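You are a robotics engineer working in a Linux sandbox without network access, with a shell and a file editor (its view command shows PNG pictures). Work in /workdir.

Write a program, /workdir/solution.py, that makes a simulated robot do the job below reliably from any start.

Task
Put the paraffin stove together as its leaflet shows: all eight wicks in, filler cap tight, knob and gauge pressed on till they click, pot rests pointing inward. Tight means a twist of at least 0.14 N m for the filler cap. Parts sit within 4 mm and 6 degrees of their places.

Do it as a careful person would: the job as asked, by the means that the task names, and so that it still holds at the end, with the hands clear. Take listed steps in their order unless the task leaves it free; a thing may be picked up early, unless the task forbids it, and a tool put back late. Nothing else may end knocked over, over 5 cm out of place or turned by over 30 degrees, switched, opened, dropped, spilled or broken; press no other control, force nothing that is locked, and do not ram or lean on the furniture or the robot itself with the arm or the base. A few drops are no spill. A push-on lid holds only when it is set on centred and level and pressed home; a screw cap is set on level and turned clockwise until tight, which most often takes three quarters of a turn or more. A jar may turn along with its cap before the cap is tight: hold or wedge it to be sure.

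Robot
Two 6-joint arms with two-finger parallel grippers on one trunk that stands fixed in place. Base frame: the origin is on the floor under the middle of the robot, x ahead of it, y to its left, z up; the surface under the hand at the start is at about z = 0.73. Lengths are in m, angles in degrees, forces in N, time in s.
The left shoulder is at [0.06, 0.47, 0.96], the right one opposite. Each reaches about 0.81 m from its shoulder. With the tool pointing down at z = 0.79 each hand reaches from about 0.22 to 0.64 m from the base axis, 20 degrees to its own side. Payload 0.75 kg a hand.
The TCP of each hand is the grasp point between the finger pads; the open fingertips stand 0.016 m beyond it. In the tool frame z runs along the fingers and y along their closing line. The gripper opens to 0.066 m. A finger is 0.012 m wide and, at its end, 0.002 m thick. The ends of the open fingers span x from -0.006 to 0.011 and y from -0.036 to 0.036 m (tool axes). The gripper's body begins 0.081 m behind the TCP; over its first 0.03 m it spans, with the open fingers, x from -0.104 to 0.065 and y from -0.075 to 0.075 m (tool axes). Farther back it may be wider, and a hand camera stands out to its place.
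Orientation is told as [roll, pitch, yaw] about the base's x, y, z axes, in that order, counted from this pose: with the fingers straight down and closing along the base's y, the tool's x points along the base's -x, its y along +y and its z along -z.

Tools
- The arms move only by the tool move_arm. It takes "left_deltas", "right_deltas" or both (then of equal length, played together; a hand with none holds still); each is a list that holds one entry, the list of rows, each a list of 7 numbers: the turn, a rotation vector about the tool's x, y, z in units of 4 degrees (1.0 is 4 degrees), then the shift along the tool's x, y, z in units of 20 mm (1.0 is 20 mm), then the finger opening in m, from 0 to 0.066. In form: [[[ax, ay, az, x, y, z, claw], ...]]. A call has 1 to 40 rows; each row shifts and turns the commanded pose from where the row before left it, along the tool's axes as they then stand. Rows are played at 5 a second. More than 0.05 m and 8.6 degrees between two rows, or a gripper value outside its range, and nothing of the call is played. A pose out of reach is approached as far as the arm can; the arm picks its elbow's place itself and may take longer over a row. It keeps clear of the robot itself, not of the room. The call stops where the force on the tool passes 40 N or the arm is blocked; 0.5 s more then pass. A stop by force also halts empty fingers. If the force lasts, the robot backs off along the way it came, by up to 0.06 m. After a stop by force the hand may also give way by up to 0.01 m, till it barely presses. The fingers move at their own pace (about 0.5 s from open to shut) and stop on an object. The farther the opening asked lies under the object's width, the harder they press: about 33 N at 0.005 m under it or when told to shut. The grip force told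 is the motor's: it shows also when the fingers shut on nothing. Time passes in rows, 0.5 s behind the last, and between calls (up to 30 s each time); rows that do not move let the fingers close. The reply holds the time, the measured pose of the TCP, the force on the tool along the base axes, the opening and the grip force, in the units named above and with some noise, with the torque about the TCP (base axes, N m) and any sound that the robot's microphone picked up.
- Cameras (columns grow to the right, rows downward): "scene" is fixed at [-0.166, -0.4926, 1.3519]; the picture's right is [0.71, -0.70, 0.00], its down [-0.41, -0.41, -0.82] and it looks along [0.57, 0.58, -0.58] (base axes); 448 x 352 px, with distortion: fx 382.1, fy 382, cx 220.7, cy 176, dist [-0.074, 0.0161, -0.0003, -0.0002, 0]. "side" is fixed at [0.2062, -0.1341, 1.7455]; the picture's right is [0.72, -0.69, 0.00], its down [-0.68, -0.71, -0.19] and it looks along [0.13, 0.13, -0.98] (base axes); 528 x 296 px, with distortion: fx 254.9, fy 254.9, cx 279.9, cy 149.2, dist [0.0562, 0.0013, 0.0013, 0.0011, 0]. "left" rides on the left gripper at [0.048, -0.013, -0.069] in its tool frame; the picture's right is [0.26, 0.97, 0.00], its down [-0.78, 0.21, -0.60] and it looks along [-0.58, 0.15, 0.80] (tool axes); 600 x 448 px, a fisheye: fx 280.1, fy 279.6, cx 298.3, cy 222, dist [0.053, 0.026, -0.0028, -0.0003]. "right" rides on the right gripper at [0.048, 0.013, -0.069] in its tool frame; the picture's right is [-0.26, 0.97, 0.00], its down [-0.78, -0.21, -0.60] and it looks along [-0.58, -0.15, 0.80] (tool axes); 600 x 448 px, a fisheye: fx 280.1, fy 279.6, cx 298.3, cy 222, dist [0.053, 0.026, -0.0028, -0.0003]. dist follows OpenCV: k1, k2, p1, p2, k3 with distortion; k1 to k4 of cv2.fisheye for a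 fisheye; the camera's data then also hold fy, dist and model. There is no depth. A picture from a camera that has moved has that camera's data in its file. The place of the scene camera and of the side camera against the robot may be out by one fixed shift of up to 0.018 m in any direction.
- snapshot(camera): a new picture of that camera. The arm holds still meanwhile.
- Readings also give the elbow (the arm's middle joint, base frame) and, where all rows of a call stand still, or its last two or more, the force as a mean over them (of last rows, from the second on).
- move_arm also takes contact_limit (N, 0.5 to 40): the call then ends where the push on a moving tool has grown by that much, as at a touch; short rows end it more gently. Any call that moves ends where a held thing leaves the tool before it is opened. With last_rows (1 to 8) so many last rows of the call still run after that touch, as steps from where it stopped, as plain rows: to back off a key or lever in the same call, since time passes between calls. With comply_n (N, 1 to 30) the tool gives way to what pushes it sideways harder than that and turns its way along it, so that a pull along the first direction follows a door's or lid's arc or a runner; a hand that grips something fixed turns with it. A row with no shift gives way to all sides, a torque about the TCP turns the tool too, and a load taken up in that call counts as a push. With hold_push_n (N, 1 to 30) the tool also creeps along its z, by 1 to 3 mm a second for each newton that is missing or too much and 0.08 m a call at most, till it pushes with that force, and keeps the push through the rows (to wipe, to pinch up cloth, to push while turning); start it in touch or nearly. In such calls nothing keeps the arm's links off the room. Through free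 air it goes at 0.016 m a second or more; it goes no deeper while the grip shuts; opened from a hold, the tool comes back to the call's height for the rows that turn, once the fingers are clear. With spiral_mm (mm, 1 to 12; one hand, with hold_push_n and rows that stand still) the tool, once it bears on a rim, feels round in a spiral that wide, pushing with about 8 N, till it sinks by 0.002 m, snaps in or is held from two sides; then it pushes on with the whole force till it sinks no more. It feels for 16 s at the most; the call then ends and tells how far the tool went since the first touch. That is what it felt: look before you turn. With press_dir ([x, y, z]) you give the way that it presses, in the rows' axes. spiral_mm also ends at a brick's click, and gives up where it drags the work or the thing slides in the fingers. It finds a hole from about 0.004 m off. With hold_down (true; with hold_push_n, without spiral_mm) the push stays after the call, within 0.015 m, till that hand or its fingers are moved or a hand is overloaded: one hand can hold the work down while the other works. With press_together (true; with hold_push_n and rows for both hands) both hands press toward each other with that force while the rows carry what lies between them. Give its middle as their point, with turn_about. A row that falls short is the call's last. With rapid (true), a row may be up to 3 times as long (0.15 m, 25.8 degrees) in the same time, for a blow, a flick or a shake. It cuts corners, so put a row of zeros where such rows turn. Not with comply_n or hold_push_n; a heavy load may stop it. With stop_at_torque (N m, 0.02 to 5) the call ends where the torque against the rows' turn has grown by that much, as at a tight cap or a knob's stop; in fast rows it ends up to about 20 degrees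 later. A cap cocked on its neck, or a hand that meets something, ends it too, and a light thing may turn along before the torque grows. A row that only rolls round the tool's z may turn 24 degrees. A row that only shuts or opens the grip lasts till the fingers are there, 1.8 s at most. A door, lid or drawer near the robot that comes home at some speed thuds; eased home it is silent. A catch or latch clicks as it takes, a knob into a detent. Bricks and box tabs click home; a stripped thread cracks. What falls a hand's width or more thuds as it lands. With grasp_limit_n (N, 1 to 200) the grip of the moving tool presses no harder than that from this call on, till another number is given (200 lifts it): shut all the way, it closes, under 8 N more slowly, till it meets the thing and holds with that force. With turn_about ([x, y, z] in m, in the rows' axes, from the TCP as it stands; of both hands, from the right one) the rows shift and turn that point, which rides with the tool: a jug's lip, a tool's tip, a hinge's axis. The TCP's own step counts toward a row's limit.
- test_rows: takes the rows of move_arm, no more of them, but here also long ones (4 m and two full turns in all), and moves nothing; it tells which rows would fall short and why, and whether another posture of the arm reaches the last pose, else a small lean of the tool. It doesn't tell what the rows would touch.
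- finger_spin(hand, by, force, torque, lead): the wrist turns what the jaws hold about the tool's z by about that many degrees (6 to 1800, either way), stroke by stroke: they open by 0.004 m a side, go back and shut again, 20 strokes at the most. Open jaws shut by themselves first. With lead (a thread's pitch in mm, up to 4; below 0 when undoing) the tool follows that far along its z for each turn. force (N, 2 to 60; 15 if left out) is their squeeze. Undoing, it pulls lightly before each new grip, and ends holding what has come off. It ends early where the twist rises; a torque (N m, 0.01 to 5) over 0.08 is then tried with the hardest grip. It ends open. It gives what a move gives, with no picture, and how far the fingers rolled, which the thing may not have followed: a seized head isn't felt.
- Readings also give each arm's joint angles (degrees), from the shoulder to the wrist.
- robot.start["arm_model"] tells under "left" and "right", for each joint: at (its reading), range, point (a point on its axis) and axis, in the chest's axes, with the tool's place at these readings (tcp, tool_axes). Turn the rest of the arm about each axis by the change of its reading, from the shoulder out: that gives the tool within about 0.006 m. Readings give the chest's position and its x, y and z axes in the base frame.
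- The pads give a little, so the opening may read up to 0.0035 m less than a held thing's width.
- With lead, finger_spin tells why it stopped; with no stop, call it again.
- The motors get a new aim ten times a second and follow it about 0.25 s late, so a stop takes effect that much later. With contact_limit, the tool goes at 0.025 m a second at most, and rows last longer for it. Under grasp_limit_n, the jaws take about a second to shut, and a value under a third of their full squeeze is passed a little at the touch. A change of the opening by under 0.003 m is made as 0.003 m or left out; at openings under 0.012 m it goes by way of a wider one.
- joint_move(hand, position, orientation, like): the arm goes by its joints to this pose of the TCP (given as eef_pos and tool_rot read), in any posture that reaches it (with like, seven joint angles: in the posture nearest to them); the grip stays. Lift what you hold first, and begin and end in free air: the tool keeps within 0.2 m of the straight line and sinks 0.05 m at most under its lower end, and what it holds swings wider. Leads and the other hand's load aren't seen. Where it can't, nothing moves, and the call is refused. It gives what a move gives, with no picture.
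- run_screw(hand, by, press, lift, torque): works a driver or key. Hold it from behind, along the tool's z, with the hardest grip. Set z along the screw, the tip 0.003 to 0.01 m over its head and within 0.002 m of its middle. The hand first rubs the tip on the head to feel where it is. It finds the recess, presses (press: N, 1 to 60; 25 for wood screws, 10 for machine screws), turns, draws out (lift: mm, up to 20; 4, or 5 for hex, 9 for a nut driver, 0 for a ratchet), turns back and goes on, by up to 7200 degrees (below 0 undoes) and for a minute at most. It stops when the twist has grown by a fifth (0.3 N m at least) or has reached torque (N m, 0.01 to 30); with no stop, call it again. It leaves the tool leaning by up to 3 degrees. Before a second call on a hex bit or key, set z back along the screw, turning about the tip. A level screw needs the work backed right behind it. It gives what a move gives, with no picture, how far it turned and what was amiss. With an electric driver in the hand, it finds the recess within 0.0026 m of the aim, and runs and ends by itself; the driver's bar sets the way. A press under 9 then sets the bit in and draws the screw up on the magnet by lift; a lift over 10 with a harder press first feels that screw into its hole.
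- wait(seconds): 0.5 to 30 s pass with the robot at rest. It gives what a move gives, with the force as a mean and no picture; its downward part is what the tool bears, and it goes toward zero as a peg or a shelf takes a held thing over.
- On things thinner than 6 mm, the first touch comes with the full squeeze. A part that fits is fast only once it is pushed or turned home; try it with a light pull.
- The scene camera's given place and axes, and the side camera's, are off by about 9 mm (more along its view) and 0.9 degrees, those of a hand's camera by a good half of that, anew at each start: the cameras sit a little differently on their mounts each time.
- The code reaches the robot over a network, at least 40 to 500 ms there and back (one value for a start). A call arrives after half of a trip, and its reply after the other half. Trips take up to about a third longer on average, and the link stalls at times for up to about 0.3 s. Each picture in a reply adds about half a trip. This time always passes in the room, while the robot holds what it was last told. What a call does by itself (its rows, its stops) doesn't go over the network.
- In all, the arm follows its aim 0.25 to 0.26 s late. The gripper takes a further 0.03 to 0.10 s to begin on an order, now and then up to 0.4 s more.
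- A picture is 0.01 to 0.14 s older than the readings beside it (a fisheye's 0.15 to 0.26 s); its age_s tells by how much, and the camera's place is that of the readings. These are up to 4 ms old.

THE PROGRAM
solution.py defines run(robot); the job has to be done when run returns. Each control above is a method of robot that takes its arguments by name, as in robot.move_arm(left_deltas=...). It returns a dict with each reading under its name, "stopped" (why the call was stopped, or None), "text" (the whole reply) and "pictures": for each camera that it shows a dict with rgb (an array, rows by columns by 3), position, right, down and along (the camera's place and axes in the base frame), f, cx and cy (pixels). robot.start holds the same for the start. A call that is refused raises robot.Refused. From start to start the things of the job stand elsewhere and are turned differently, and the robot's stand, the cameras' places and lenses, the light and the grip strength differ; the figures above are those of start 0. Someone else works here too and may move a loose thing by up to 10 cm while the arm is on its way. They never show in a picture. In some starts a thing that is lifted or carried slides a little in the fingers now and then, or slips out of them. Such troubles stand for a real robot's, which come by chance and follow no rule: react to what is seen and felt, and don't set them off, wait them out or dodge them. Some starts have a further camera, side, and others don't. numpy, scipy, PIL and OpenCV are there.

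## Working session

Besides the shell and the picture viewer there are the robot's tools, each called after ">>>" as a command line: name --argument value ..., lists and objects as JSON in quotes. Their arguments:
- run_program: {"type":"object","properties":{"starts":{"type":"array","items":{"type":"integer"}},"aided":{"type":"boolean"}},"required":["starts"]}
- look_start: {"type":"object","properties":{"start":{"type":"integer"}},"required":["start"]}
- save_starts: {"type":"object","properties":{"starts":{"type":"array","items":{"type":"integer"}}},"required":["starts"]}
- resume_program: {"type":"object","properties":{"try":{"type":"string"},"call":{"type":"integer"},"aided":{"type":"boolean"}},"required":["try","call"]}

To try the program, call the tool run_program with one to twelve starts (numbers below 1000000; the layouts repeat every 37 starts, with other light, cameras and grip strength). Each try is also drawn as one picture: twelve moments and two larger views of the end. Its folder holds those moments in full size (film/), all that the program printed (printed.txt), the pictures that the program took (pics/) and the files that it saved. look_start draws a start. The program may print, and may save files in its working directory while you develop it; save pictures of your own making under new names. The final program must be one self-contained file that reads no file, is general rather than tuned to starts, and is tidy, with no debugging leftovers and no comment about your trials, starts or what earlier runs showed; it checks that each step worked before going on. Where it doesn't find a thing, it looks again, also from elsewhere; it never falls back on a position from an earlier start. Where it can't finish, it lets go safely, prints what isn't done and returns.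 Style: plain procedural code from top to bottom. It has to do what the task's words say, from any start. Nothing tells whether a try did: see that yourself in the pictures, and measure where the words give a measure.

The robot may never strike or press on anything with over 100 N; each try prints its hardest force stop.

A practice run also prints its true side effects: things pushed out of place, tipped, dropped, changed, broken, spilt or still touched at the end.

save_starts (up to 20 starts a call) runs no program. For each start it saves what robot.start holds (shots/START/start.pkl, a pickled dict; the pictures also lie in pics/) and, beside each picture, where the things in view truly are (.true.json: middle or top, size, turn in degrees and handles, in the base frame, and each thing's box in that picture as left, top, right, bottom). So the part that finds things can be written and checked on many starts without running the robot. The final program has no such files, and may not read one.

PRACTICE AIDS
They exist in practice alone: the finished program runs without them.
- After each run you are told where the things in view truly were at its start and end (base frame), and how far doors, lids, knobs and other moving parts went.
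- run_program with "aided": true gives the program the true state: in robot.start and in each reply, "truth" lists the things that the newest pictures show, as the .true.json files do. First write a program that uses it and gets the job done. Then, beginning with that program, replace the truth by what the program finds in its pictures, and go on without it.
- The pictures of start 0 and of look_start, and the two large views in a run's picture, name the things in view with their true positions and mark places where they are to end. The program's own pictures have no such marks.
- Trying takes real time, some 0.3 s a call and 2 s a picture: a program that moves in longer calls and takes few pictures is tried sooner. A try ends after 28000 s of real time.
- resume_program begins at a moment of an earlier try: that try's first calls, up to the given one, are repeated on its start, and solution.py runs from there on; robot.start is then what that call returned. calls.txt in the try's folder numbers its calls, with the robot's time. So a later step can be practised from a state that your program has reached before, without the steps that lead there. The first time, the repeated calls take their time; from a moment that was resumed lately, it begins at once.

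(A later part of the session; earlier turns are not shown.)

```bash
cd /workdir; cat src/90_job.py
```

```text
# ---------------------------------------------------------------- the job

def lay_out_seats():
    """The stations on the tank, in the leaflet's order."""
    def seat(kind, place, height, mouth, clear, play=0.0007, yaw=0.0, tilt=0.0):
        frame = world.tank @ pose(turn("z", yaw), at_height(place, height))
        return Record(kind=kind, pose=frame, depth=mouth - height, rise=clear - height, play=play, tilt=tilt, spin=360, on_tank=True, misses=0)

    middle = (0, 0)
    world.seats = ([seat("cap", NECK, 0.0645, NECK[2], NECK[2]), seat("gauge", GAUGE_SPINDLE, DECK, 0.068, 0.068),
                    seat("knob", KNOB_SPINDLE, DECK, 0.068, 0.068)]
                   + [seat("wick", tube, DECK, tube[2], 0.118) for tube in TUBES]
                   + [seat("inner sleeve", middle, PLATE, 0.1, 0.118, 0.002), seat("outer sleeve", middle, PLATE, 0.1, 0.167, 0.002),
                      seat("heat shield", middle, PLATE, RIM, 0.167, 0.002),
                      seat("flame spreader", middle, 0.157, 0.1663, 0.181, 0.002)]
                   + [seat("pot rest", socket, DECK, socket[2], socket[2] + 0.015, 0.001, heading(-socket), 0.8) for socket in SOCKETS])


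def plan_screwing():
    """The hand and the bearing of its fingers, midway through a stroke, for turning the filler cap."""
    def cost(hand, bearing):
        return sum(strain(joints_for(hand, on_cap(bearing + swing, 0.07))) for swing in (-35, 0, 35))

    options = [(cost(hand, heading(NECK) + flip) + flip / 180, hand, heading(NECK) + flip) for hand in HANDS for flip in (0, 180)]
    if min(options)[0] == np.inf:
        raise Trouble("no hand reaches the filler cap upright")
    return min(options)[1:]


def on_cap(bearing, height):
    return world.tank @ hold_at(at_height(NECK, height), bearing, 0, 0).tool


def twist(hand, bearing, height, swings, **options):
    reply = slide(hand, *[on_cap(bearing + swing, height) for swing in swings], free=False, **options)
    LOG("   twist %.0f w %.4f" % (swing_of(hand, bearing), arms[hand].width), reply[hand + "_ft_torque"], SOUND(reply)[:30])  #dev
    return reply


def swing_of(hand, bearing):
    return heading((inverse(on_cap(bearing, 0)) @ tool_now(hand))[:, 0]) * -1


def screw_cap(part):
    """Turns the cap in short strokes, for the burner's rim leaves no room for long ones; tells whether it got tight."""
    hand, bearing = plan_screwing()
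    height, torque, torques = 0.076, 0.0, [0.0]
    travel(hand, backed(on_cap(bearing + 35, height), 0.045), 0.044)
    if not check_tank([snap(hand)]):
        raise Trouble("the tank is not where it was")
    close_in(hand, on_cap(bearing + 35, height + 0.001), 0.02)
    for _ in range(24):
        set_grip(hand, 0)
        if not 0.028 < arms[hand].width < 0.035:
            raise Trouble("the fingers missed the cap")
        reply = twist(hand, bearing, height, range(30, -36, -5), stop_at_torque=0.3)
        if reply["stopped"]:
            set_grip(hand, 0.041)
            twist(hand, bearing, height, [20])
            set_grip(hand, 0)
            for swing in range(15, -26, -4):
                torque = twist(hand, bearing, height, [swing])[hand + "_ft_torque"][2] - np.median(torques)
                if torque > 0.33:
                    break
        else:
            torques.append(reply[hand + "_ft_torque"][2])
        set_grip(hand, 0.041)
        if torque > 0.2:
            break
        height = max(height - 0.0008, 0.068)
        twist(hand, bearing, height + 0.001, [0, 35])
    twist(hand, bearing, height, [0])
    slide(hand, backed(on_cap(bearing, height), 0.06), step=0.01)
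    part.hole.pose = world.tank @ pose(place=at_height(NECK, 0.057))
    views = [snap(hand)]
    check_tank(views)
    return (check_seat(part, views) or inspect(hand, part)) and torque > 0.2


def free_for(part, holes):
    return [hole for hole in holes if hole.kind == part.kind and not any(other.hole is hole for other in world.parts if other is not part)]


def relay_spots(part):
    """A few free places on the table that both hands reach, or for a pot rest ways to lie near the right hand."""
    spots, room = free_spots(part, world.tank[None, :2, 3])
    reach = np.array([length(spots - SHOULDER[hand][:2]) for hand in HANDS])
    if part.kind == "pot rest":
        spots = [spots[(np.abs(distance - 0.42) + 20 * np.maximum(0.05 - room, 0)).argmin()] for distance in reach if len(spots)]
        return [on_table(pose(turn("z", yaw), (*spot, TABLE)) @ flat) for spot in spots for flat in FLAT for yaw in range(0, 360, 45)]
    costs = reach.max(axis=0) + 3 * np.maximum(0.04 - room, 0)
    return [on_table(pose(place=(*spot, TABLE))) for spot in spots[np.argsort(costs)[:40:8]]]


def next_way(part):
    """The way for a part to the free seat of its kind that is hardest to get to."""
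    seats = free_for(part, world.seats)
    ways = plan_ways(part, seats)
    if max(way.cost for way in ways) > 11:
        relays = free_for(part, world.holes) + (relay_spots(part) if part.kind not in RACKS or lying(part.pose) else [])
        ways = plan_ways(part, seats + relays)[:len(seats)]
    if not any(way.goal is part.goal for way in ways):
        part.goal = max(ways, key=lambda way: (way.cost < np.inf, way.cost)).goal
    return next(way for way in ways if way.goal is part.goal)


def make_room(part):
    """Sets aside a loose part that keeps the hands from another one."""
    for other in sorted(loose_parts(), key=lambda other: length(other.pose[:3, 3] - part.pose[:3, 3])):
        if other is not part:
            other.held = True
            helps = next_way(part).cost < np.inf
            other.held = False
            if helps:
                return park(other, np.array([world.tank[:2, 3], part.pose[:2, 3]]))
    raise Trouble("no hand can take the %s to its place" % part.kind)


def mount(part):
    """Does the next thing toward having a part fast in its seat; tells whether it is."""
    if part.kind == "cap" and part.fitted:
        part.fitted = screw_cap(part)
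        return part.fitted
    if not part.fitted:
        way = next_way(part)
        if way.cost == np.inf:
            make_room(part)
        else:
            part.fitted = hop(part, way) and way.station is way.goal
    return part.fitted and part.kind != "cap"


def resting_place(hand):
    """The handiest free station for a hand's load as it is held; a slender part needs a hole to stay upright."""
    part = arms[hand].load
    stations = [on_table(part.pose if lying(part.pose) else upright(part.pose))] * (part.hole is None) + relay_spots(part)
    if part.kind in RACKS:
        stations += free_for(part, world.holes + world.seats)
    return min(stations, key=lambda station: best_stance(hand, part.kind, as_held(hand), station, solids(), False)[0]
               + 3 * station.on_tank + 20 * station.misses + 35 * (part.kind in RACKS and not station.depth))


def clear_hand(hand):
    """After a mishap: puts back what a hand still holds and takes the hand out of the way."""
    arm = arms[hand]
    anchor(hand)
    part = arm.load
    if part and gripping(hand):
        slide(hand, shifted(tool_now(hand), z=0.02), free=False)
        put(hand, resting_place(hand))
    elif part:
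        part.held, arm.load = False, None
    if tool_now(hand)[2, 3] < 0.97:
        set_grip(hand, max(arm.grip, arm.width + 0.009))
        slide(hand, backed(tool_now(hand), 0.03), free=False)
    go_home(hand)


def find_tank(views):
    if not check_tank(seeing(views, apply(world.tank, [0, 0, RIM]), 6)):
        match, frame = spot_tank(views, *WORKSPACE, heading(world.tank[:, 0]) + np.arange(-45, 46, 3))
        LOG("again: tank %.2f" % match, to_vector(inverse(world.tank) @ frame)[2:5] * [1, 1e3, 1e3])  #dev
        if match < 0.2:
            raise Trouble("the tank is not in sight")
        move_tank(frame)
        check_tank(seeing(views, apply(frame, [0, 0, RIM]), 6))


def find_racks(views):
    """Looks for a rack where none of the parts in it shows at its place any more."""
    for kind, rack in world.racks.items():
        parts = [part for part in world.parts if part.kind == kind and part.hole and not part.hole.on_tank]
        if parts and 2 * sum(check_part(part, seeing(views, top_of(part))) for part in parts) < len(parts):
            swing, holes = 30 * (len(parts) > 1), np.array([part.hole.place for part in parts])
            match, frame = spot_rack(kind, views, rack[:3, 3], 0.12, heading(rack[:, 0]) + np.arange(-swing, swing + 1, 3), holes)
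            LOG("again: %s %.2f" % (kind, match), to_vector(inverse(rack) @ frame)[2:5] * [1, 1e3, 1e3])  #dev
            if match > 0.35:
                move_rack(kind, frame)


def find_slender(part, views):
    """Looks for a wick or pot rest where it was, in the free holes, and for a pot rest also lying about."""
    holes = free_for(part, world.holes + world.seats)
    guesses = [(part.hole, part.pose)] + [(hole, at_rest(hole, hole.pose)) for hole in holes if hole is not part.hole]
    if part.kind == "pot rest":
        guesses += [(None, frame) for frame in [part.pose] + spot_lying(views, *WORKSPACE)]
    found = []
    for hole, frame in guesses:
        trial = Record(kind=part.kind, pose=frame, hole=hole, held=False)
        if check_standing(trial, seeing(views, top_of(trial)), part):
            found.append(trial)
    if found:
        part.pose = max(found, key=lambda trial: trial.share).pose
        near = [hole for hole in holes if length(apply(part.pose - hole.pose, [0, 0, hole.depth])[:2]) < 0.007]
        part.hole = near[0] if near and not lying(part.pose) else None
        LOG("again:", part.kind, part.pose[:3, 3], part.pose[:3, 2], part.hole is not None)  #dev


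def find_again(views):
    """Notes anew where the tank, the racks and the parts that are not yet fitted stand."""
    find_tank(views)
    find_racks(views)
    for part in world.parts:
        if part is world.wanted and part.kind in RACKS and not part.fitted:
            find_slender(part, views)
        if not part.fitted and part.kind not in RACKS:
            if part.hole and not check_part(part, seeing(views, top_of(part))):
                part.hole = None
            for middle, half in [] if part.hole else [(part.pose[:3, 3], 0.13), WORKSPACE]:
                frame = spot_round(part.kind, views, middle, half)
                LOG("again:", part.kind, None if frame is None else (frame - part.pose)[:2, 3] * 1000)  #dev
                if frame is not None:
                    part.pose = frame
                    break


def persist(step, *arguments):
    """Repeats a step until it tells that it is done; after a mishap the hands are cleared and all is looked for again."""
    mishaps, upset = 0, False
    for _ in range(20):
        try:
            if upset:
                for hand in HANDS:
                    clear_hand(hand)
                find_again(look_round([0, 90, -90, 45][(mishaps - 1) % 4], world.wanted))
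            upset = False
            if step(*arguments):
                return
        except (Trouble, world.robot.Refused) as trouble:
            LOG("TROUBLE", trouble)  #dev
            CHECKPOINT("trouble")  #dev
            mishaps, upset = mishaps + 1, True
            if mishaps > 4:
                raise
    raise Trouble("a step keeps failing")


def survey():
    """Calibrates the arms and finds all the parts, looking again from elsewhere where that fails."""
    for roll in (0, 90, -90):
        try:
            views = calibrate(roll)
            try:
                return find_parts(views)
            except Trouble as trouble:
                LOG("TROUBLE", trouble)  #dev
                return find_parts(look_round(roll or 45))
        except Trouble as trouble:
            LOG("TROUBLE", trouble)  #dev
            last = trouble
    raise last


def assemble():
    survey()
    lay_out_seats()
    CHECKPOINT("surveyed")  #dev
    persist(bring_tank)
    for kind in dict.fromkeys(seat.kind for seat in world.seats):
        parts = [part for part in world.parts if part.kind == kind]
        for part in sorted(parts, key=lambda part: length(part.pose[:3, 3] - SHOULDER["right"])):
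            CHECKPOINT(kind)  #dev
            persist(mount, part)


def run(robot):
    set_up_arms(robot)
    try:
        assemble()
    except (Trouble, robot.Refused) as trouble:
        print("Gave up: %s." % trouble)
    for hand in HANDS * 3:
        try:
            clear_hand(hand)
        except (Trouble, robot.Refused) as trouble:
            print("While clearing the hands: %s." % trouble)
    undone = [part.kind for part in world.parts if not part.fitted] if world.parts else ["all parts"]
    print("Not fitted: %s." % ", ".join(undone) if undone else "The stove is put together.")
```

```bash
cd /workdir; cat src/40_parts.py src/45_survey.py
```

```text
# ---------------------------------------------------------------- the parts
# A part's frame has the origin under its middle; a pot rest's is under its post, with x along its bar.
# Rings are the level circles that show as edges: radius, height, colour step and which side of them shows.

SHAPES = {
    "cap": Record(radius=0.0163, height=0.017, hollow=False, tint="black", side="any",
                  rings=[(0.0163, 0.017, "any", "far"), (0.0163, 0, "any", "near")]),
    "gauge": Record(radius=0.013, height=0.022, hollow=False, tint="white", side="any",
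                    rings=[(0.0086, 0.022, "dark", "all"), (0.013, 0.021, "light", "far")]),
    "knob": Record(radius=0.014, height=0.021, hollow=False, tint="red", side="red",
                   rings=[(0.014, 0.021, "red", "far"), (0.014, 0, "red", "near")]),
    "wick": Record(radius=0.0037, height=0.062, hollow=False, tint="white", side="white",
                   rings=[(0.0036, 0.0616, "any", "far"), (0.0036, 0.0004, "any", "near")]),
    "inner sleeve": Record(radius=0.0255, height=0.074, hollow=True, tint="steel", side="any",
                           rings=[(0.023, 0.0735, "dark", "all"), (0.0254, 0.0735, "light", "far"), (0.0254, 0, "dark", "near"),
                                  (0.023, 0, "any", "far")]),
    "outer sleeve": Record(radius=0.0443, height=0.068, hollow=True, tint="soot", side="dark",
                           rings=[(0.0421, 0.0668, "dark", "all"), (0.0443, 0.0668, "any", "far"), (0.0443, 0, "dark", "near"),
                                  (0.0421, 0, "light", "far")]),
    "heat shield": Record(radius=0.0605, height=0.088, hollow=True, tint="white", side="any",
                          rings=[(0.058, 0.087, "dark", "all"), (0.0605, 0.087, "light", "far"), (0.0605, 0, "any", "near"),
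                                 (0.058, 0, "any", "far")]),
    "flame spreader": Record(radius=0.029, height=0.0115, hollow=False, tint="brass", side=None,
                             rings=[(0.029, 0.0115, "brass", "all")])}
POST = np.array([[-0.0046, -0.0046, 0], [0.0046, 0.0046, 0.148]])
BAR = np.array([[0.0046, -0.0046, 0.138], [0.05, 0.0046, 0.148]])
SPINE = np.concatenate([grid([0], [0], np.linspace(0.005, 0.143, 18)), grid(np.linspace(0.008, 0.045, 6), [0], [0.143])])
FLAT = [pose(turn("x", side), (0, 0, 0.0046)) @ pose(place=(-0.015, 0, -0.08)) for side in (-90, 90)]
RACKS = {"wick": Record(holes=grid([-0.018, 0.018], [-0.054, -0.018, 0.018, 0.054], [0.006]), depth=0.02, rise=0.062, tilt=0),
         "pot rest": Record(holes=grid([0.0008], [-0.063, -0.021, 0.021, 0.063], [0.016]), depth=0.028, rise=0.04, tilt=3.3)}


def height_of(kind):
    return BAR[1, 2] if kind == "pot rest" else SHAPES[kind].height


def radius_of(kind):
    return BAR[1, 0] if kind == "pot rest" else SHAPES[kind].radius


def seeing(views, point, count=3):
    """The views that have a point in their free part and look at it most steeply."""
    views = [view for view in views if apply(inverse(view.camera), point)[2] > 0
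             and sample(view.free, pixels_of(view, point[None]))[0] > 0.5]
    return sorted(views, key=lambda view: unit(point - view.camera[:3, 3])[2])[:count]


def colour_at(views, points):
    """The median colour of these points in the views that see them."""
    colours = [sample(view.colour, pixels)[sample(view.free, pixels) > 0.5]
               for view in views for pixels in [pixels_of(view, points)]]
    colours = np.concatenate(colours + [np.zeros((0, 3))])
    return np.median(colours, axis=0) if len(colours) else np.full(3, 9.0)


def round_outline(kind):
    """A function that gives the edges of a round part as they show from a place in its frame."""
    shape = SHAPES[kind]

    def outline_from(eye, view):
        facing, half = heading(eye), np.degrees(np.arccos(min(1, shape.radius / length(eye[:2]))))
        spans = {"all": (0, 360), "far": (facing + half, facing + 360 - half), "near": (facing - half, facing + half)}
        edges = [arc([0, 0, height], radius, step, int((16 + 800 * radius) * np.ptp(spans[part]) / 360), *spans[part])
                 for radius, height, step, part in shape.rings]
        for out in [turn("z", facing + way * half)[:, 0] for way in (-1, 1) if shape.side and half > 20]:
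            edges.append(line(shape.radius * out, shape.radius * out + [0, 0, shape.height], out, shape.side, int(250 * shape.height)))
        outline = np.concatenate(edges)
        return outline[(length(outline[:, :2]) > shape.radius - 0.001) | (outline[:, 2] > 0.001)
                       | ~behind(outline[:, :3], eye, 1, shape.height - 0.001, shape.height, shape.radius - 0.004)]

    return outline_from


def looks_like(kind, views, frame):
    shape = SHAPES[kind]
    radius, height = (shape.radius - 0.001, shape.height - 0.012) if shape.hollow else (0.82 * shape.radius, shape.height)
    score = likeness(colour_at(views, apply(frame, arc([0, 0, height], radius, "any", 16)[:, :3])), shape.tint)
    if kind == "gauge":
        score = min(score, likeness(colour_at(views, apply(frame, [[0, 0, height]])), "orange"))
    return score


def spot_round(kind, views, middle, half):
    """The rough pose of a round part that stands on the table within half of a place, or None."""
    shape = SHAPES[kind]
    xs, ys = axes_round(middle, np.add(half, shape.radius + 0.005))
    found = []
    for match, place in peaks(ring_match(views, xs, ys, shape.radius, TABLE + shape.height), xs, ys, 6):
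        colour = looks_like(kind, seeing(views, place + [0, 0, shape.height]), pose(place=place))
        if match > 0.3 and colour > (0.12 if shape.hollow and match > 0.42 else 0.3):
            found.append((match * np.sqrt(colour), pose(place=place)))
    return max(found, key=lambda each: each[0])[1] if found else None


def spot_pattern(image, xs, ys, spots, gaps, radius, yaws):
    """How well and where a map is high at the spots of a pattern and low at its gaps."""
    found = []
    for yaw in yaws:
        axes = turn("z", yaw)
        match, place = peaks(filtered(image, stamp(spots @ axes.T, radius)) - filtered(image, stamp(gaps @ axes.T, radius)), xs, ys)[0]
        found.append((match, pose(axes, place)))
    return max(found, key=lambda each: each[0])


def spot_rack(kind, views, middle, half, yaws, holes):
    """How well and where the tops of the wicks or pot rests in these holes of their rack show."""
    xs, ys = axes_round(middle, np.add(half, 0.1))
    if kind == "wick":
        white = mean_likeness(views, "white", xs, ys, TABLE + 0.066)
        gaps = np.concatenate([holes + shift for shift in grid([-0.012, 0.012], [-0.012, 0.012], [0])])
        return spot_pattern(white, xs, ys, holes, gaps, 0.004, yaws)
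    black = mean_likeness(views, "black", xs, ys, TABLE + 0.16)
    bars = np.concatenate([holes + [x, 0, 0] for x in np.arange(0.009, 0.054, 0.004)])
    gaps = np.concatenate([bars + [0, y, 0] for y in (-0.016, 0.016)] + [holes + [x, 0, 0] for x in (-0.006, 0.068)])
    return spot_pattern(black, xs, ys, bars, gaps, 0.005, yaws)


def spot_lying(views, middle, half):
    """Rough poses of a pot rest that lies on either side, on the table or higher up."""
    xs, ys = axes_round(middle, np.add(half, 0.1))
    beside = np.concatenate([SPINE[:16] + [side, 0, 0] for side in (-0.014, 0.014)] + [SPINE[19:] + [0, 0, side] for side in (-0.014, 0.014)])
    found = []
    for height in (0, 0.025, 0.05):
        black = mean_likeness(views, "black", xs, ys, TABLE + height + 0.008)
        for flat in FLAT:
            frame = spot_pattern(black, xs, ys, apply(flat, SPINE), apply(flat, beside), 0.004, range(0, 360, 4))[1]
            found.append(shifted(frame @ flat, z=height))
    return found


def spot_tank(views, middle, half, yaws):
    """How well and where the tank's green deck shows, whatever stands on it."""
    xs, ys = axes_round(middle, np.add(half, 0.1))
    border = np.concatenate([arc(corner, 0.045, "any", 7, heading(corner) - 45, heading(corner) + 45)
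                             for corner in grid([-0.057, 0.057], [-0.057, 0.057], [0])]
                            + [line(*np.array([[0.102, -0.057, 0], [0.102, 0.057, 0]]) @ turn("z", yaw).T, turn("z", yaw)[:, 0], "any", 11)
                               for yaw in range(0, 360, 90)])
    inside, outside = (border[:, :3] + way * border[:, 6:9] for way in (-0.009, 0.012))
    return spot_pattern(mean_likeness(views, "green", xs, ys, TABLE + 0.04), xs, ys, inside, outside, 0.007, yaws)


def box_outline(eye, low, high):
    """The edges of a box that show against what lies behind it, and those of its lighter top."""
    edges, bounds = [], np.array([low, high])
    for along, a, b in ((0, 1, 2), (1, 2, 0), (2, 0, 1)):
        for i, j in ((0, 0), (0, 1), (1, 0), (1, 1)):
            ends, out = bounds.copy(), np.zeros(3)
            ends[:, a], ends[:, b], out[[a, b]] = bounds[i, a], bounds[j, b], [i - 0.5, j - 0.5]
            faces, count = np.count_nonzero((eye - ends[0]) * out > 0), 4 + int(250 * (high[along] - low[along]))
            if faces == 1:
                edges.append(line(*ends, unit(out), "any", count))
            elif faces == 2 and out[2] > 0:
                edges.append(line(*ends, unit(out * [1, 1, 0]), "light", count))
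    return np.concatenate(edges)


def through_box(points, eye, low, high):
    """Which points lie on a ray from the eye that passes through a box, before or behind them."""
    shares = (np.array([low, high])[:, None] - eye) / (points - eye + 1e-12)
    return np.maximum(shares.min(axis=0).max(axis=1), 0) < shares.max(axis=0).min(axis=1)


def rest_outline(sunk):
    """A function that gives the edges of a pot rest whose post is hidden up to a height."""
    def outline_from(eye, view):
        post = POST + [[0, 0, sunk], [0, 0, 0]]
        edges = [box_outline(eye, *post), box_outline(eye, *BAR)]
        outline = np.concatenate([part[~through_box(part[:, :3] + 3e-4 * part[:, 6:9], eye, *other)]
                                  for part, other in zip(edges, (BAR, post))])
        return outline[(outline[:, 2] > sunk) | (sunk == 0)]

    return outline_from


# ---------------------------------------------------------------- looking round

SURVEY = [(0.52, 0.30, 12), (0.42, 0.30, 0), (0.29, 0.28, 0), (0.29, 0.04, 0), (0.39, 0.05, 8), (0.46, 0.08, 20)]
WORKSPACE = ([0.47, 0.0], [0.26, 0.42])


def survey_poses(hand, roll):
    return [pose(leaning(0, lean, SIDE[hand] * roll / 3), [x, -SIDE[hand] * y, 1.02]) for x, y, lean in SURVEY]


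def viewing_pose(hand, point, distance, roll, swing, lean):
    """A reachable pose, well above the table, with a point in the free part of the picture; or None."""
    bearing = heading(point - SHOULDER[hand])
    for share, farther, more in grid([1, 0.6, 0.2], [0, 0.04, 0.09, 0.14], np.arange(0, 60 - lean, 3)):
        axes = turn("z", bearing + share * swing) @ turn("y", -lean - more) @ turn("z", -share * swing) @ DOWN @ turn("z", roll)
        tool = pose(axes, point - axes @ ((distance + farther) * np.array([-0.2, 0, 0.98]) + arms[hand].mount[:3, 3]))
        joints = joints_for(hand, tool)
        if joints is not None and joints[2] > 32 and tool[2, 3] > 0.95 and tool[0, 3] < 0.56:
            return tool
    return None


def glance(hand, tool):
    """Takes a picture from a pose high above everything."""
    follow(hand, [joints_for(hand, tool)], grip=OPEN)
    return snap(hand)


def learn_camera(hand):
    """Finds a camera's place on its hand, and its rough colours, from the fingers against the wall."""
    arm = arms[hand]
    for lean in (50, 60, 40):
        views = [glance(hand, pose(leaning(0, lean), [0.42, -SIDE[hand] * 0.25, 1.08]))]
        set_grip(hand, 0.04)
        views.append(snap(hand))
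        arm.grey = 0.6 * np.median(views[0].rgb[views[0].free > 0], axis=0)
        if fit_fingers(hand, [refresh(view) for view in views]):
            return
    raise Trouble("the %s camera does not make out its fingers" % hand)


def calibrate(roll):
    """Looks over the table and round the tank with each hand, and fits the arms to what was seen. Returns the views."""
    views, sights = [], []
    follow("right", [joints_for("right", home("right"))])
    for hand in HANDS:
        learn_camera(hand)
        views += [glance(hand, tool) for tool in survey_poses(hand, roll)]
        sights += sight_tank([view for view in views if view.hand == hand], [0.52, 0.05], 0.24)
        if not sights:
            raise Trouble("the tank is not in sight")
        middle = at_height(np.median([(view.camera @ view.sight.pose)[:3, 3] for view in sights], axis=0), TABLE + 0.1)
        tools = [viewing_pose(hand, middle, 0.24, *way) for way in ((-120, 0, 6), (-50, 60, 20), (0, 0, 30), (50, -60, 20), (120, 0, 6))]
        close = [glance(hand, tool) for tool in tools if tool is not None]
        views, sights = views + close, sights + sight_tank(close, middle, 0.08)
        follow(hand, [joints_for(hand, home(hand))])
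    adjust_arms(sights)
    for hand in HANDS:
        arms[hand].grey = plate_grey([refresh(view) for view in sights if view.hand == hand])
    sights = [view for view in views if measure_tank(refresh(view), world.tank, [1, 1, 1, 0.003, 0.003, 0.003])]
    misses = adjust_arms(sights)
    LOG("calibration", misses.round(1), *[(arm.offset, arm.shift * 1000) for arm in arms.values()])  #dev
    if min(sum(view.hand == hand and miss < 5 for view, miss in zip(sights, misses)) for hand in HANDS) < 5:
        raise Trouble("the views of the tank disagree")
    return [refresh(view) for view in views]


def look_round(roll, *places):
    """Views of the whole table and of these places; with a roll, more of them and with the hands turned by it."""
    views = []
    for hand in HANDS:
        points = [*places, *grid([0.36, 0.58] if roll else [], [-SIDE[hand] * 0.24, -SIDE[hand] * 0.06], [TABLE + 0.03])]
        for tool in survey_poses(hand, roll) + [viewing_pose(hand, point, 0.3, SIDE[hand] * roll, 0, 0) for point in points]:
            if tool is not None:
                travel(hand, tool, OPEN)
                views.append(snap(hand))
    return views


def at_rest(station, frame):
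    """How a part that was set upright into a station comes to lean there."""
    return pivoted(frame, turn("y", station.tilt), [0, 0, station.depth / 2])


def find_parts(views):
    """Notes where each part and the two racks stand."""
    loose = {kind: spot_round(kind, views, *WORKSPACE) for kind in SHAPES if kind != "wick"}
    racks = {kind: spot_rack(kind, views, *WORKSPACE, range(0, 180, 3), rack.holes) for kind, rack in RACKS.items()}
    LOG("racks", [round(float(match), 2) for match, _ in racks.values()])  #dev
    missing = [kind for kind, frame in loose.items() if frame is None] + [kind for kind, (match, _) in racks.items() if match < 0.2]
    if missing:
        raise Trouble("not in sight: " + ", ".join(missing))
    posts = np.concatenate([RACKS["pot rest"].holes + [0.003, 0, height] for height in (0.06, 0.08)])
    ways = [racks["pot rest"][1], racks["pot rest"][1] @ pose(turn("z", 180), (0.062, 0, 0))]
    world.racks = {"wick": racks["wick"][1], "pot rest": max(ways, key=lambda rack: sum(
        likeness(colour_at(views, apply(rack, [post])), "soot") for post in posts))}
    world.holes = [Record(kind=kind, pose=world.racks[kind] @ pose(place=place), place=place, depth=rack.depth, rise=rack.rise,
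                          tilt=rack.tilt, play=0.0008, spin=90, on_tank=False, misses=0) for kind, rack in RACKS.items() for place in rack.holes]
    standing = ([(kind, frame, None) for kind, frame in loose.items()]
                + [(hole.kind, at_rest(hole, hole.pose), hole) for hole in world.holes])
    world.parts = [Record(kind=kind, pose=frame, hole=hole, held=False, fitted=False, goal=None, mishaps=[]) for kind, frame, hole in standing]
    skin = np.concatenate([apply(part.pose, corners_of(part.kind)) for part in world.parts])
    world.low, world.high = skin[:, :2].min(axis=0), skin[:, :2].max(axis=0)
    world.back = max(world.high[0] + 0.025, world.tank[0, 3] + 0.16)
    map_room(views)


def map_room(views):
    """Notes the places among the parts and on the bare top to their left, each with its distance from strange things."""
    xs, ys = np.arange(world.low[0], world.back - 0.05, CELL), np.arange(world.low[1], world.high[1] + 0.2, CELL)
    bare = np.zeros((len(xs), len(ys)))
    for low, high in ((-0.15, 0), (0.06, 0.12)):
        patch = grid(xs[:100:5], world.high[1] + np.linspace(low, high, 10), [TABLE])
        colour = colour_at([view for view in views if view.hand == "left"], patch)
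        bare += mean_likeness(views, (colour, (1.2, 0.2, 0.25)), xs, ys, TABLE)
    bare = (ndimage.median_filter(bare, 7) > 0.45) | (ys < world.high[1])
    room = CELL * ndimage.distance_transform_edt(np.pad(bare, [(0, 0), (0, 1)]))[:, :-1]
    world.spots = np.c_[grid(xs[::5], ys[::5]), room[::5, ::5].ravel()]
```

```bash
cd /workdir; cat src/50_motion.py src/60_plan.py src/80_tank.py
```

```text
# ---------------------------------------------------------------- keeping clear
# A solid is an upright block with rounded corners, or a ring; a hand and its load are sets of spheres.

FINGER_SECTIONS = np.array([[-81, -26, 26, 8, 30], [-48, -24, 28, 6, 26], [-25, -16, 17, 4, 20], [0, -7, 11.7, 1.5, 9],
                            [15.8, -1.6, 8.9, 0, 2.7]])
FINGER_POINTS = np.array([[x, out, z] for z in (15.8, 12, 8, 4, 0, -5, -10, -15, -20, -26, -33, -40, -48, -57, -66)
                          for section in [[np.interp(z, FINGER_SECTIONS[:, 0], column) for column in FINGER_SECTIONS.T[1:]]]
                          for x in np.linspace(*section[:2], 4) for out in section[2:]])
BODY = np.array(grid([-17, 17], np.linspace(-68, 68, 9), [-88, -104], [9]).tolist() + [[0, y, -96, 16] for y in range(-60, 61, 24)]
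                + [[-45, 0, -112, 32], [-76, -8, -112, 30], [-76, 8, -112, 30], [44, 0, -100, 22]]
                + [[0, 0, z, 42] for z in (-140, -170, -200)]) / 1000


def solid(frame, low, high, radius=0.0, half=(0, 0), middle=(0, 0, 0), wall=1.0):
    x, y, z = apply(frame, middle)
    return [x, y, np.radians(heading(frame[:, 0])), *half, radius, wall, z + low, z + high]


def tank_solids(tank):
    return ([solid(tank, 0, DECK, 0.045, (0.057, 0.057)), solid(tank, 0, PLATE, 0.0646),
             solid(tank, 0, RIM, 0.0646, wall=0.004), solid(tank, 0, 0.1, 0.0405), solid(tank, -0.02, 0, 0.0115, middle=NECK)]
            + [solid(tank, -0.04, 0, 0, (0.0085, 0.0085), socket) for socket in SOCKETS]
            + [solid(tank, -0.02, 0, 0.004, middle=spindle) for spindle in (KNOB_SPINDLE, GAUGE_SPINDLE)])


def rack_solids():
    """The bases of the two racks, and the pot rests' sleeves on theirs."""
    if not world.racks:
        return []
    wicks, rests = world.racks["wick"], world.racks["pot rest"]
    return [solid(wicks, 0, 0.026, 0, (0.036, 0.072)), solid(rests, 0, 0.016, 0, (0.05, 0.082), (0.027, 0, 0)),
            solid(rests, 0, 0.044, 0, (0.009, 0.072))]


def lying(frame):
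    return frame[2, 2] < 0.95


def part_solids(kind, frame):
    if kind == "pot rest" and lying(frame):
        return [solid(frame, -0.005, 0.005, 0.005, middle=point) for point in SPINE]
    if kind == "pot rest":
        return ([solid(frame, -0.023, 0.023, 0, (0.0055, 0.0045), (0, 0, z)) for z in (0.023, 0.069, 0.115)]
                + [solid(frame, -0.006, 0.006, 0, (0.0275, 0.005), (0.0225, 0, 0.143))])
    shape = SHAPES[kind]
    if kind == "flame spreader":
        return [solid(frame, 0, shape.height, shape.radius), solid(frame, 0, 0.026, 0.0065)]
    return [solid(frame, 0, shape.height, shape.radius, wall=0.0025 if shape.hollow else 1.0)]


def solids(*left_out, tank=None):
    """All that is known to stand on the table, but for these parts."""
    rows = [solid(pose(place=(world.back + 0.5, 0, TABLE)), 0, 0.3, 0, (0.5, 2))] + rack_solids()
    rows += tank_solids(world.tank if tank is None else tank)
    for part in world.parts:
        if not part.held and not any(part is other for other in left_out):
            rows += part_solids(part.kind, part.pose)
    return np.array(rows)


def gaps(spheres, rows):
    """How far each sphere is from each solid."""
    x, y, yaw, half_x, half_y, radius, wall, low, high = np.asarray(rows).T
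    local = (spheres[..., :1] - x + 1j * (spheres[..., 1:2] - y)) * np.exp(-1j * yaw)
    across, along = np.abs(local.real) - half_x, np.abs(local.imag) - half_y
    flat = np.hypot(np.maximum(across, 0), np.maximum(along, 0)) + np.minimum(np.maximum(across, along), 0) - radius
    flat, up = np.maximum(flat, -flat - wall), np.maximum(low - spheres[..., 2:3], spheres[..., 2:3] - high)
    return np.hypot(np.maximum(flat, 0), np.maximum(up, 0)) + np.minimum(np.maximum(flat, up), 0) - spheres[..., 3:]


def with_radius(points, radius=0.0):
    return np.c_[points, np.full(len(points), radius)]


def corners_of(kind):
    """Points on a part's skin, in its own frame."""
    if kind == "pot rest":
        return np.concatenate([grid([-0.005, 0.005], [-0.005, 0.005], np.linspace(0, 0.148, 12)),
                               grid(np.linspace(0.01, 0.05, 4), [-0.005, 0.005], [0.138, 0.148])])
    shape = SHAPES[kind]
    return np.concatenate([arc([0, 0, z], shape.radius, "any", int(6 + 400 * shape.radius))[:, :3]
                           for z in np.linspace(0, shape.height, 2 + int(shape.height / 0.025))])


def arm_spheres(hand, joints, opening, loaded):
    arm = arms[hand]
    tool, points, _ = linkage(hand, joints + arm.offset)
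    tool = shifted(tool, *arm.shift)
    fingers = np.concatenate([on_finger(FINGER_POINTS, opening, side) for side in (-1, 1)])
    spheres = np.concatenate([with_radius(fingers), BODY, [[0.05, 0.013 * SIDE[hand], -0.078, 0.024]]])
    spheres[:, :3] = apply(tool, spheres[:, :3])
    load = apply(tool @ arm.held, corners_of(arm.load.kind)) if loaded and arm.load else np.zeros((0, 3))
    return np.concatenate([spheres, with_radius(np.linspace(spheres[-2, :3], points[2], 7), 0.042), with_radius(load)])


def arm_solids(hand, spare):
    """An arm and its load as they stand, with some room to spare."""
    arm, tool = arms[hand], tool_now(hand)
    spheres = np.concatenate([arm_spheres(hand, arm.joints, arm.width, False), with_radius([backed(tool, 0.04)[:3, 3]], 0.03)])
    rows = [solid(pose(place=place), -radius, radius, radius) for *place, radius in spheres if radius > 0.015]
    rows += part_solids(arm.load.kind, tool @ arm.held) if arm.load else []
    return np.array(rows) + np.multiply([0, 0, 0, 0, 0, 1, 0, -1, 1], spare)


def clearance(hand, joints, opening, rows, loaded=False):
    """The least gap between an arm, with or without its load, and the solids or the table; the bulky parts need more."""
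    spheres = arm_spheres(hand, joints, opening, loaded)
    lowest = spheres[:, 2] - spheres[:, 3]
    gap = np.minimum(gaps(spheres, rows[rows[:, 8] > lowest.min() - 0.04]).min(axis=1, initial=0.04), lowest - TABLE)
    return (gap - (spheres[:, 3] > 0) * np.clip(gap * 2 / 3, 0, 0.008)).min()


# ---------------------------------------------------------------- moving

def between(start, end, share):
    change = Rotation.from_matrix(start[:3, :3].T @ end[:3, :3]).as_rotvec()
    return pose(start[:3, :3] @ Rotation.from_rotvec(change * share).as_matrix(), start[:3, 3] + share * (end[:3, 3] - start[:3, 3]))


def backed(tool, distance):
    return tool @ pose(place=(0, 0, -distance))


def straight_path(hand, corners):
    """Joint angles along straight lines from where the tool is through these poses."""
    path, start = [], tool_now(hand)
    for end in corners:
        count = 1 + int(length(end[:3, 3] - start[:3, 3]) / 0.02)
        path += [joints_for(hand, between(start, end, k / count)) for k in range(1, count + 1)]
        start = end
    if any(joints is None for joints in path):
        raise Trouble("the %s arm does not reach along its way" % hand)
    return path


def slide(hand, *corners, step=0.012, **options):
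    return follow(hand, straight_path(hand, corners), step, **options)


def waypoints(hand, joints):
    """Joint angles with the tool turned as it is at these, but higher or to the side."""
    tool = true_tool(hand, joints)
    asides = [[0, 0]] + [distance * turn("z", bearing)[:2, 0] for distance in (0.05, 0.12, 0.2) for bearing in range(0, 360, 45)]
    tools = [shifted(tool, *aside, rise) for aside in asides for rise in (0, 0.04, 0.09, 0.15, 0.22)][1:]
    found = [joints_for(hand, tool) for tool in tools if tool[2, 3] < 1.16 and 0.19 < tool[0, 3] and abs(tool[1, 3]) < 0.5]
    return [other for other in found if other is not None and other[2] > min(joints[2], 30) - 2 and abs(other[5] - joints[5]) < 90]


def route(hand, goal, opening):
    """The shortest way to these joint angles, by way of others, that keeps clear of everything."""
    nodes = [arms[hand].joints, goal]
    rows = np.concatenate([solids(), arm_solids(OTHER[hand], 0.025)])
    at_ends = np.minimum([clearance(hand, joints, opening, rows, True) for joints in nodes], 0.01) - 0.002
    ends = np.array([true_tool(hand, joints)[:3, 3] for joints in nodes])

    def lack_at(joints):
        wanted = min(0.025, *(at_ends + 0.2 * length(true_tool(hand, joints)[:3, 3] - ends)))
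        return max(wanted - clearance(hand, joints, opening, rows, True), 0)

    def toll(start, end):
        lack = 0
        for joints in in_rows(hand, start, [end], 0.015):
            lack = max(lack, lack_at(joints))
            if lack > 0.012:
                return np.inf
        return 40 * lack

    if toll(*nodes) == 0:
        return [goal]
    nodes = np.array(nodes + [joints for end in nodes for joints in waypoints(hand, end) if lack_at(joints) == 0])
    places = np.array([np.r_[true_tool(hand, joints)[:3, 3] * [1, 1, 0.6], joints / 1000] for joints in nodes])
    costs, tried = length(places[:, None] - places) + 0.03, set()
    for _ in range(2000):
        totals, onward = dijkstra(costs, indices=1, return_predecessors=True)
        if totals[0] == np.inf:
            break
        path = [0]
        while path[-1] != 1:
            path.append(onward[path[-1]])
        untried = [(a, b) for a, b in zip(path, path[1:]) if (a, b) not in tried]
        if not untried:
            LOG("   route", len(path) - 1, "legs", len(tried), "tried", "cost %.2f" % totals[0])  #dev
            return list(np.repeat(nodes[path[1:]], 2, axis=0))[:-1]
        for a, b in untried:
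            tried.add((a, b))
            costs[a, b] = costs[b, a] = costs[a, b] + toll(nodes[a], nodes[b])
    raise Trouble("there is no clear way for the %s arm" % hand)


def home(hand):
    return pose(DOWN, [0.24, -SIDE[hand] * 0.40, 1.08])


def go_home(hand):
    if length(tool_now(hand)[:3, 3] - home(hand)[:3, 3]) > 0.05:
        follow(hand, route(hand, joints_for(hand, home(hand)), arms[hand].width))


def travel(hand, tool, grip=None, last=0.0):
    """Takes the other arm, if it is empty, out of the way and moves the tool to a pose; the last stretch is straight down."""
    if not arms[OTHER[hand]].load:
        go_home(OTHER[hand])
    goal, above = joints_for(hand, tool), joints_for(hand, shifted(tool, z=last))
    if goal is None:
        raise Trouble("the %s arm does not reach its goal" % hand)
    opening = max(arms[hand].width, grip or 0)
    follow(hand, route(hand, goal if above is None else above, opening) + [goal], 0.03 if arms[hand].load else 0.035, grip)


def settle(hand, tool, points, tolerance, tries=6):
    """Moves straight to a pose until these points of the tool's frame are right, seen from above."""
    for attempt in range(tries):
        misses = apply(tool_now(hand), points) - apply(tool, points)
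        LOG("   settle", attempt, misses[0] * 1000)  #dev
        if length(misses * [1, 1, 0.5]).max() < tolerance * (1 + 0.15 * attempt):
            return
        slide(hand, tool, step=0.008)


def joint_moves(hand, point):
    """How far a point of the tool shifts and how the tool turns, in a column for one degree of each joint."""
    tool, points, axes = linkage(hand, arms[hand].joints + arms[hand].offset)
    return np.c_[np.radians(np.cross(axes, apply(tool, point) - points)), axes].T


def press(hand, force):
    """Leans on what the fingers touch, straight down with about this force."""
    arm = arms[hand]
    torques = np.degrees((arm.force - [0, 0, force]) @ joint_moves(hand, PINCH)[:3])
    return send(hand, in_rows(hand, arm.aim, [arm.aim + torques / STIFFNESS] * 4, 0.005))


# ---------------------------------------------------------------- choosing how to hold a part
# A station is a place where a part can stand: its pose there, how deep it sits in its hole, and how high it must rise.

PINCH = np.array([0.0036, 0, 0.012])
GRASPS = {"cap": (0.009, 0.0326), "gauge": (0.011, 0.026), "knob": (0.011, 0.028), "wick": (0.0545, 0.008),
          "inner sleeve": (0.058, 0.051), "outer sleeve": (0.061, 0.0025), "heat shield": (0.076, 0.0025),
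          "flame spreader": (0.0195, 0.013)}


def hold_at(point, bearing, lean, width, cost=0.0):
    """A way to hold something: the tool's pose in that thing's frame."""
    axes = leaning(bearing, lean)
    return Record(tool=pose(axes, point - axes @ PINCH), point=np.array(point), width=width,
                  opening=min(width + (0.012 if width > 0.005 else 0.009), OPEN), cost=cost + (abs(lean) / 25) ** 1.5 - min(lean, 0) / 20)


def holds(part):
    kind = part.kind
    if kind == "pot rest":
        flat = [hold_at([0, -0.003 * np.sign(bearing * lean), 0.113], bearing, lean, 0.009, -abs(lean / 25) ** 1.5 + 2 * (abs(lean) > 70))
                for bearing, lean in grid([90, -90], [-120, -90, -60, 52, 60, 68, 76, 90, 120]) if lying(part.pose)]
        return ([hold_at([0.002, 0, 0.134], bearing, lean, 0.01) for bearing in (0, 180) for lean in range(-30, 61, 10)]
                + [hold_at([0, 0, 0.113], bearing, lean, 0.009) for bearing in (90, -90) for lean in (45, 52, 60, 68)] + flat)
    height, width = GRASPS[kind]
    walls = [side * (SHAPES[kind].radius - width / 2) for side in (-1, 1)] if width < 0.005 else [0]
    return [hold_at([0, wall, height], 0, lean, width) for wall in walls for lean in range(-20, 51, 10)]


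def strain(joints, margin=True):
    """What it costs to work with the arm stretched or a joint near its stop; infinite where it can't."""
    if joints is None or joints[2] < (31 if margin else 17):
        return np.inf
    near_stop = np.maximum(10 - np.minimum(joints - JOINT_LOW, JOINT_HIGH - joints), 0).sum()
    return (max(55 - joints[2], 0) / 15) ** 2 + near_stop / 8 + (joints[5] / 130) ** 4 + (max(35 - joints[4], 0) / 10) ** 2


def best_stance(hand, kind, hold, station, rows, margin=True):
    """The cheapest turn of a part at a station for a hold: its cost and the part's pose."""
    options = []
    if length(station.pose[:2, 3] - SHOULDER[hand][:2]) > 0.82:
        return np.inf, None
    for spin in range(0, 360, station.spin if kind == "pot rest" else 15):
        frame = station.pose @ pose(turn("z", spin))
        if spin and kind == "pot rest" and gaps(with_radius(apply(frame, SPINE[8:]), 0.012), rows).min() < 0:
            continue
        tool = frame @ hold.tool
        joints = joints_for(hand, tool)
        if strain(joints, margin) < np.inf:
            path = [joints] + [joints_for(hand, other) for other in
                               (backed(tool, 0.018), backed(tool, 0.045), shifted(tool, z=station.rise + 0.015))]
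            strains = [strain(joints, margin) for joints in path]
            if max(strains) < np.inf and np.ptp([joints[5] for joints in path]) < 90:
                options.append((max(strains[0], 0.7 * max(strains)), frame, path))
    best = (np.inf, None)
    rows = rows[length(rows[:, :2] - station.pose[:2, 3]) < 0.3 + rows[:, 3]]
    for cost, frame, path in sorted(options, key=lambda each: each[0]):
        if cost >= best[0] - 0.1:
            break
        own = np.concatenate([rows, part_solids(kind, frame)]) if margin else rows
        for joints, others in zip(path, (own, own, own, rows)):
            gap = clearance(hand, joints, hold.opening, others)
            cost += np.inf if gap < (0.0015 if margin else -0.003) else 0.3 * max(0.004 - gap, 0) / 0.001
            if cost >= best[0]:
                break
        else:
            best = cost, frame
    return best


def plan_ways(part, stations):
    """For each station, the cost of taking a part there, if need be by way of the others, and the first hop of that way."""
    stations, rows = [station_of(part)] + stations, solids(part)
    grips = [(hand, number, hold) for hand in HANDS for number, hold in enumerate(holds(part))]
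    costs = np.array([[best_stance(hand, part.kind, hold, station, rows)[0] + hold.cost / 2 + part.mishaps.count((hand, number))
                       for hand, number, hold in grips] for station in stations])
    pairs = costs[:, None] + costs
    totals, previous = dijkstra(pairs.min(axis=2) + 4, indices=0, return_predecessors=True)
    ways = []
    for end, goal in enumerate(stations[1:], 1):
        first = end
        while previous[first] > 0:
            first = previous[first]
        hand, number, hold = grips[pairs[0, first].argmin()]
        ways.append(Record(cost=totals[end], goal=goal, station=stations[first], hand=hand, number=number, hold=hold))
    return ways


# ---------------------------------------------------------------- bringing the tank within reach of both hands

def tank_gaps(centres, spheres):
    """How far these spheres would be from the tank's side with its middle at each of these places."""
    body = [solid(pose(world.tank[:3, :3]), -1, 2, 0.045, (0.057, 0.057))]
    return gaps(spheres - np.pad(centres[..., None, :], [(0, 0)] * centres.ndim + [(0, 2)]), body)[..., 0]


def awkwardness(centres):
    """What it costs in reach to work with the tank's middle at these places."""
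    left, right = (length(centres - SHOULDER[hand][:2]) for hand in HANDS)
    neck = np.minimum(*(length(centres + world.tank[:2, :3] @ NECK - SHOULDER[hand][:2]) for hand in HANDS))
    beyond = np.maximum([left - 0.54, right - 0.58], 0)
    return (0.3 * beyond + np.array([[16], [8]]) * beyond ** 2).sum(axis=0) + 10 * np.maximum(neck - 0.565, 0)


def along(corners):
    """Places along paths that are given by their corners."""
    shares = np.linspace(0, 1, 9)[1:, None]
    return np.concatenate([corners[:, k, None] + shares * (corners[:, k + 1, None] - corners[:, k, None]) for k in (0, 1)], axis=1)


def loose_parts():
    return [part for part in world.parts if part.hole is None]


def in_the_way(places):
    """Which of the loose parts the tank would come too near on a path through these places."""
    feet = np.array([[*part.pose[:3, 3], radius_of(part.kind)] for part in loose_parts()]).reshape(-1, 4)
    return tank_gaps(places, feet).min(axis=-2) < np.minimum(tank_gaps(world.tank[:2, 3], feet) - 0.001, 0.018)


def plan_haul():
    """The corners of the best way for the tank: perhaps a leg to the side, then one toward the robot."""
    start, yaw = world.tank[:2, 3], heading(world.tank[:, 0])
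    side, near = (np.array([turn("z", bearing + wrap(yaw - bearing, 90) + off)[:2, 0] for off in offs])
                  for bearing, offs in ((90, (-20, 0, 20)), (180, range(-24, 25, 4))))
    side = [way for way in np.concatenate([side, -side]) if plan_pull(0.04 * way, *loose_parts()).cost < np.inf]
    firsts = [[0, 0]] + [way * distance for way in side for distance in (0.04, 0.07, 0.1, 0.13)]
    seconds = np.concatenate([[[0, 0]]] + [near * distance for distance in np.arange(0.03, 0.26, 0.01)])
    legs = np.array([[[0, 0], first, second] for first in firsts for second in seconds])
    corners = start + np.cumsum(legs, axis=1)
    costs = awkwardness(corners[:, 2]) + (0.05 * length(legs) + [0, 0.05, 0.01] * (length(legs) > 0)).sum(axis=1)
    costs[(corners[:, 2, 0] < min(world.low[0] + 0.09, start[0])) | (corners[:, :, 1].max(axis=1) > world.high[1] - 0.1)] = np.inf
    border = np.concatenate([np.linspace(a, b, 9) for a, b in (([-1, -1], [-1, 1]), ([-1, 1], [1, 1]), ([1, 1], [1, -1]), ([1, -1], [-1, -1]))])
    fixed = with_radius(np.concatenate([apply(pose(turn("z", np.degrees(rack[2])), [*rack[:2], TABLE]), with_radius(border * rack[3:5]))
                                        for rack in rack_solids()[:2]]))
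    wanted = np.minimum(tank_gaps(start, fixed) - 0.003, 0.014)
    best = (costs[0], corners[0])
    for batch in np.array_split(np.argsort(costs), 40):
        if costs[batch[0]] < best[0]:
            places = along(corners[batch])
            total = costs[batch] + 0.015 * in_the_way(places).sum(axis=1)
            total[(tank_gaps(places, fixed) < wanted).any(axis=(1, 2))] = np.inf
            best = min(best, (total.min(), corners[batch[total.argmin()]]), key=lambda each: each[0])
    return best[1]


def free_spots(part, tank_places):
    """Places on the table for a part, clear of all else, with how much room each has."""
    radius = radius_of(part.kind)
    spots = world.spots[(world.spots[:, :2] > world.low + radius).all(axis=1) & (world.spots[:, 0] < world.back - radius - 0.05)]
    room, spots = spots[:, 2] - radius, spots[:, [0, 1, 2, 2]] * [1, 1, 0, 0] + [0, 0, TABLE + 0.01, radius]
    rows = solids(part)
    rows[:, 6:8] = 1.0, TABLE
    room = np.min([room, gaps(spots, rows).min(axis=1), tank_gaps(tank_places, spots).min(axis=0) - 0.01], axis=0)
    return spots[room > 0.01, :2], room[room > 0.01]


def park(part, tank_places):
    """Sets a part aside, out of the tank's way."""
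    spots, room = free_spots(part, tank_places)
    reach = np.minimum(length(spots - SHOULDER["left"][:2]), length(spots - SHOULDER["right"][:2]) + 0.06)
    costs = 2 * np.maximum(reach - 0.5, 0) + 0.2 * length(spots - part.pose[:2, 3]) + 6 * np.maximum(0.05 - room, 0)
    for spot in spots[np.argsort(costs)[:60:3]]:
        way = plan_ways(part, [on_table(pose(place=(*spot, TABLE)))])[0]
        if way.cost < np.inf:
            return hop(part, way)
    raise Trouble("there is no room to set the %s aside" % part.kind)


def plan_pull(shift, *left_out):
    """The hand and the hold on one of the tank's sockets to slide it by a shift, as if these parts were not there."""
    best = Record(cost=np.inf)
    for socket in SOCKETS:
        ahead = unit(world.tank[:2, :3] @ socket) @ unit(shift)
        for hand, (bearing, lean) in [(hand, way) for hand in HANDS for way in grid([0, 180, 135, -135, 45, -45], range(0, 66, 8))]:
            hold = hold_at(socket - [0, 0, 0.028], heading(socket) + bearing, lean, 0.018, 3.0 * (ahead < 0) + 6.0 * (bearing % 90 > 0))
            cost = hold.cost if abs(ahead) > 0.8 else np.inf
            for share, back in ((0, 0), (0, 0.06), (1, 0), (1, 0.06)):
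                if cost < best.cost:
                    tank = shifted(world.tank, *share * shift)
                    joints = joints_for(hand, backed(tank @ hold.tool, back))
                    cost += strain(joints) / 3
                    if cost < best.cost and clearance(hand, joints, hold.opening, solids(*left_out, tank=tank)) < 0.002:
                        cost = np.inf
            if cost < best.cost:
                best = Record(cost=cost, hand=hand, hold=hold)
    return best


def pull_tank(shift):
    """Slides the tank a little way by one of its sockets, taking some of its weight."""
    plan = plan_pull(shift)
    if plan.cost == np.inf:
        raise Trouble("no hand can get hold of the tank")
    hand, hold = plan.hand, plan.hold
    LOG("pull", hand, world.tank[:2, 3], shift, hold.point, "lean %.0f" % np.degrees(np.arccos(-hold.tool[2, 2])))  #dev
    travel(hand, backed(world.tank @ hold.tool, 0.06), hold.opening)
    if not check_tank([snap(hand)]):
        raise Trouble("the tank is not where it was")
    tool = world.tank @ hold.tool
    close_in(hand, tool, 0.037)
    set_grip(hand, 0)
    held = inverse(tool_now(hand)) @ world.tank
    reply = slide(hand, shifted(tool, *shift + 0.008 * unit(shift), 0.005), step=0.006, free=False)
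    LOG("   pulled", (tool_now(hand) - tool)[:3, 3] * 1000, arms[hand].force, arms[hand].width)  #dev
    slide(hand, tool_now(hand), free=False)
    move_tank(upright(tool_now(hand) @ held))
    set_grip(hand, hold.opening + 0.006)
    slide(hand, backed(tool_now(hand), 0.06), step=0.01)
    if not check_tank([snap(hand)], at_height(hold.point, 0)):
        raise Trouble("the tank is not where it was slid to")


def bring_tank():
    """Does the next thing toward having the tank within good reach; tells whether it is there."""
    corners = plan_haul()
    LOG("haul", corners.ravel())  #dev
    shifts = [shift for shift in np.diff(corners, axis=0) if length(shift) > 0]
    if not shifts:
        return True
    places = along(corners[None])[0]
    hindering = [part for part, hinders in zip(loose_parts(), in_the_way(places)) if hinders]
    if hindering:
        park(max(hindering, key=lambda part: radius_of(part.kind)), places)
    else:
        pull_tank(shifts[0] / np.ceil(length(shifts[0]) / 0.085))
    return False
```

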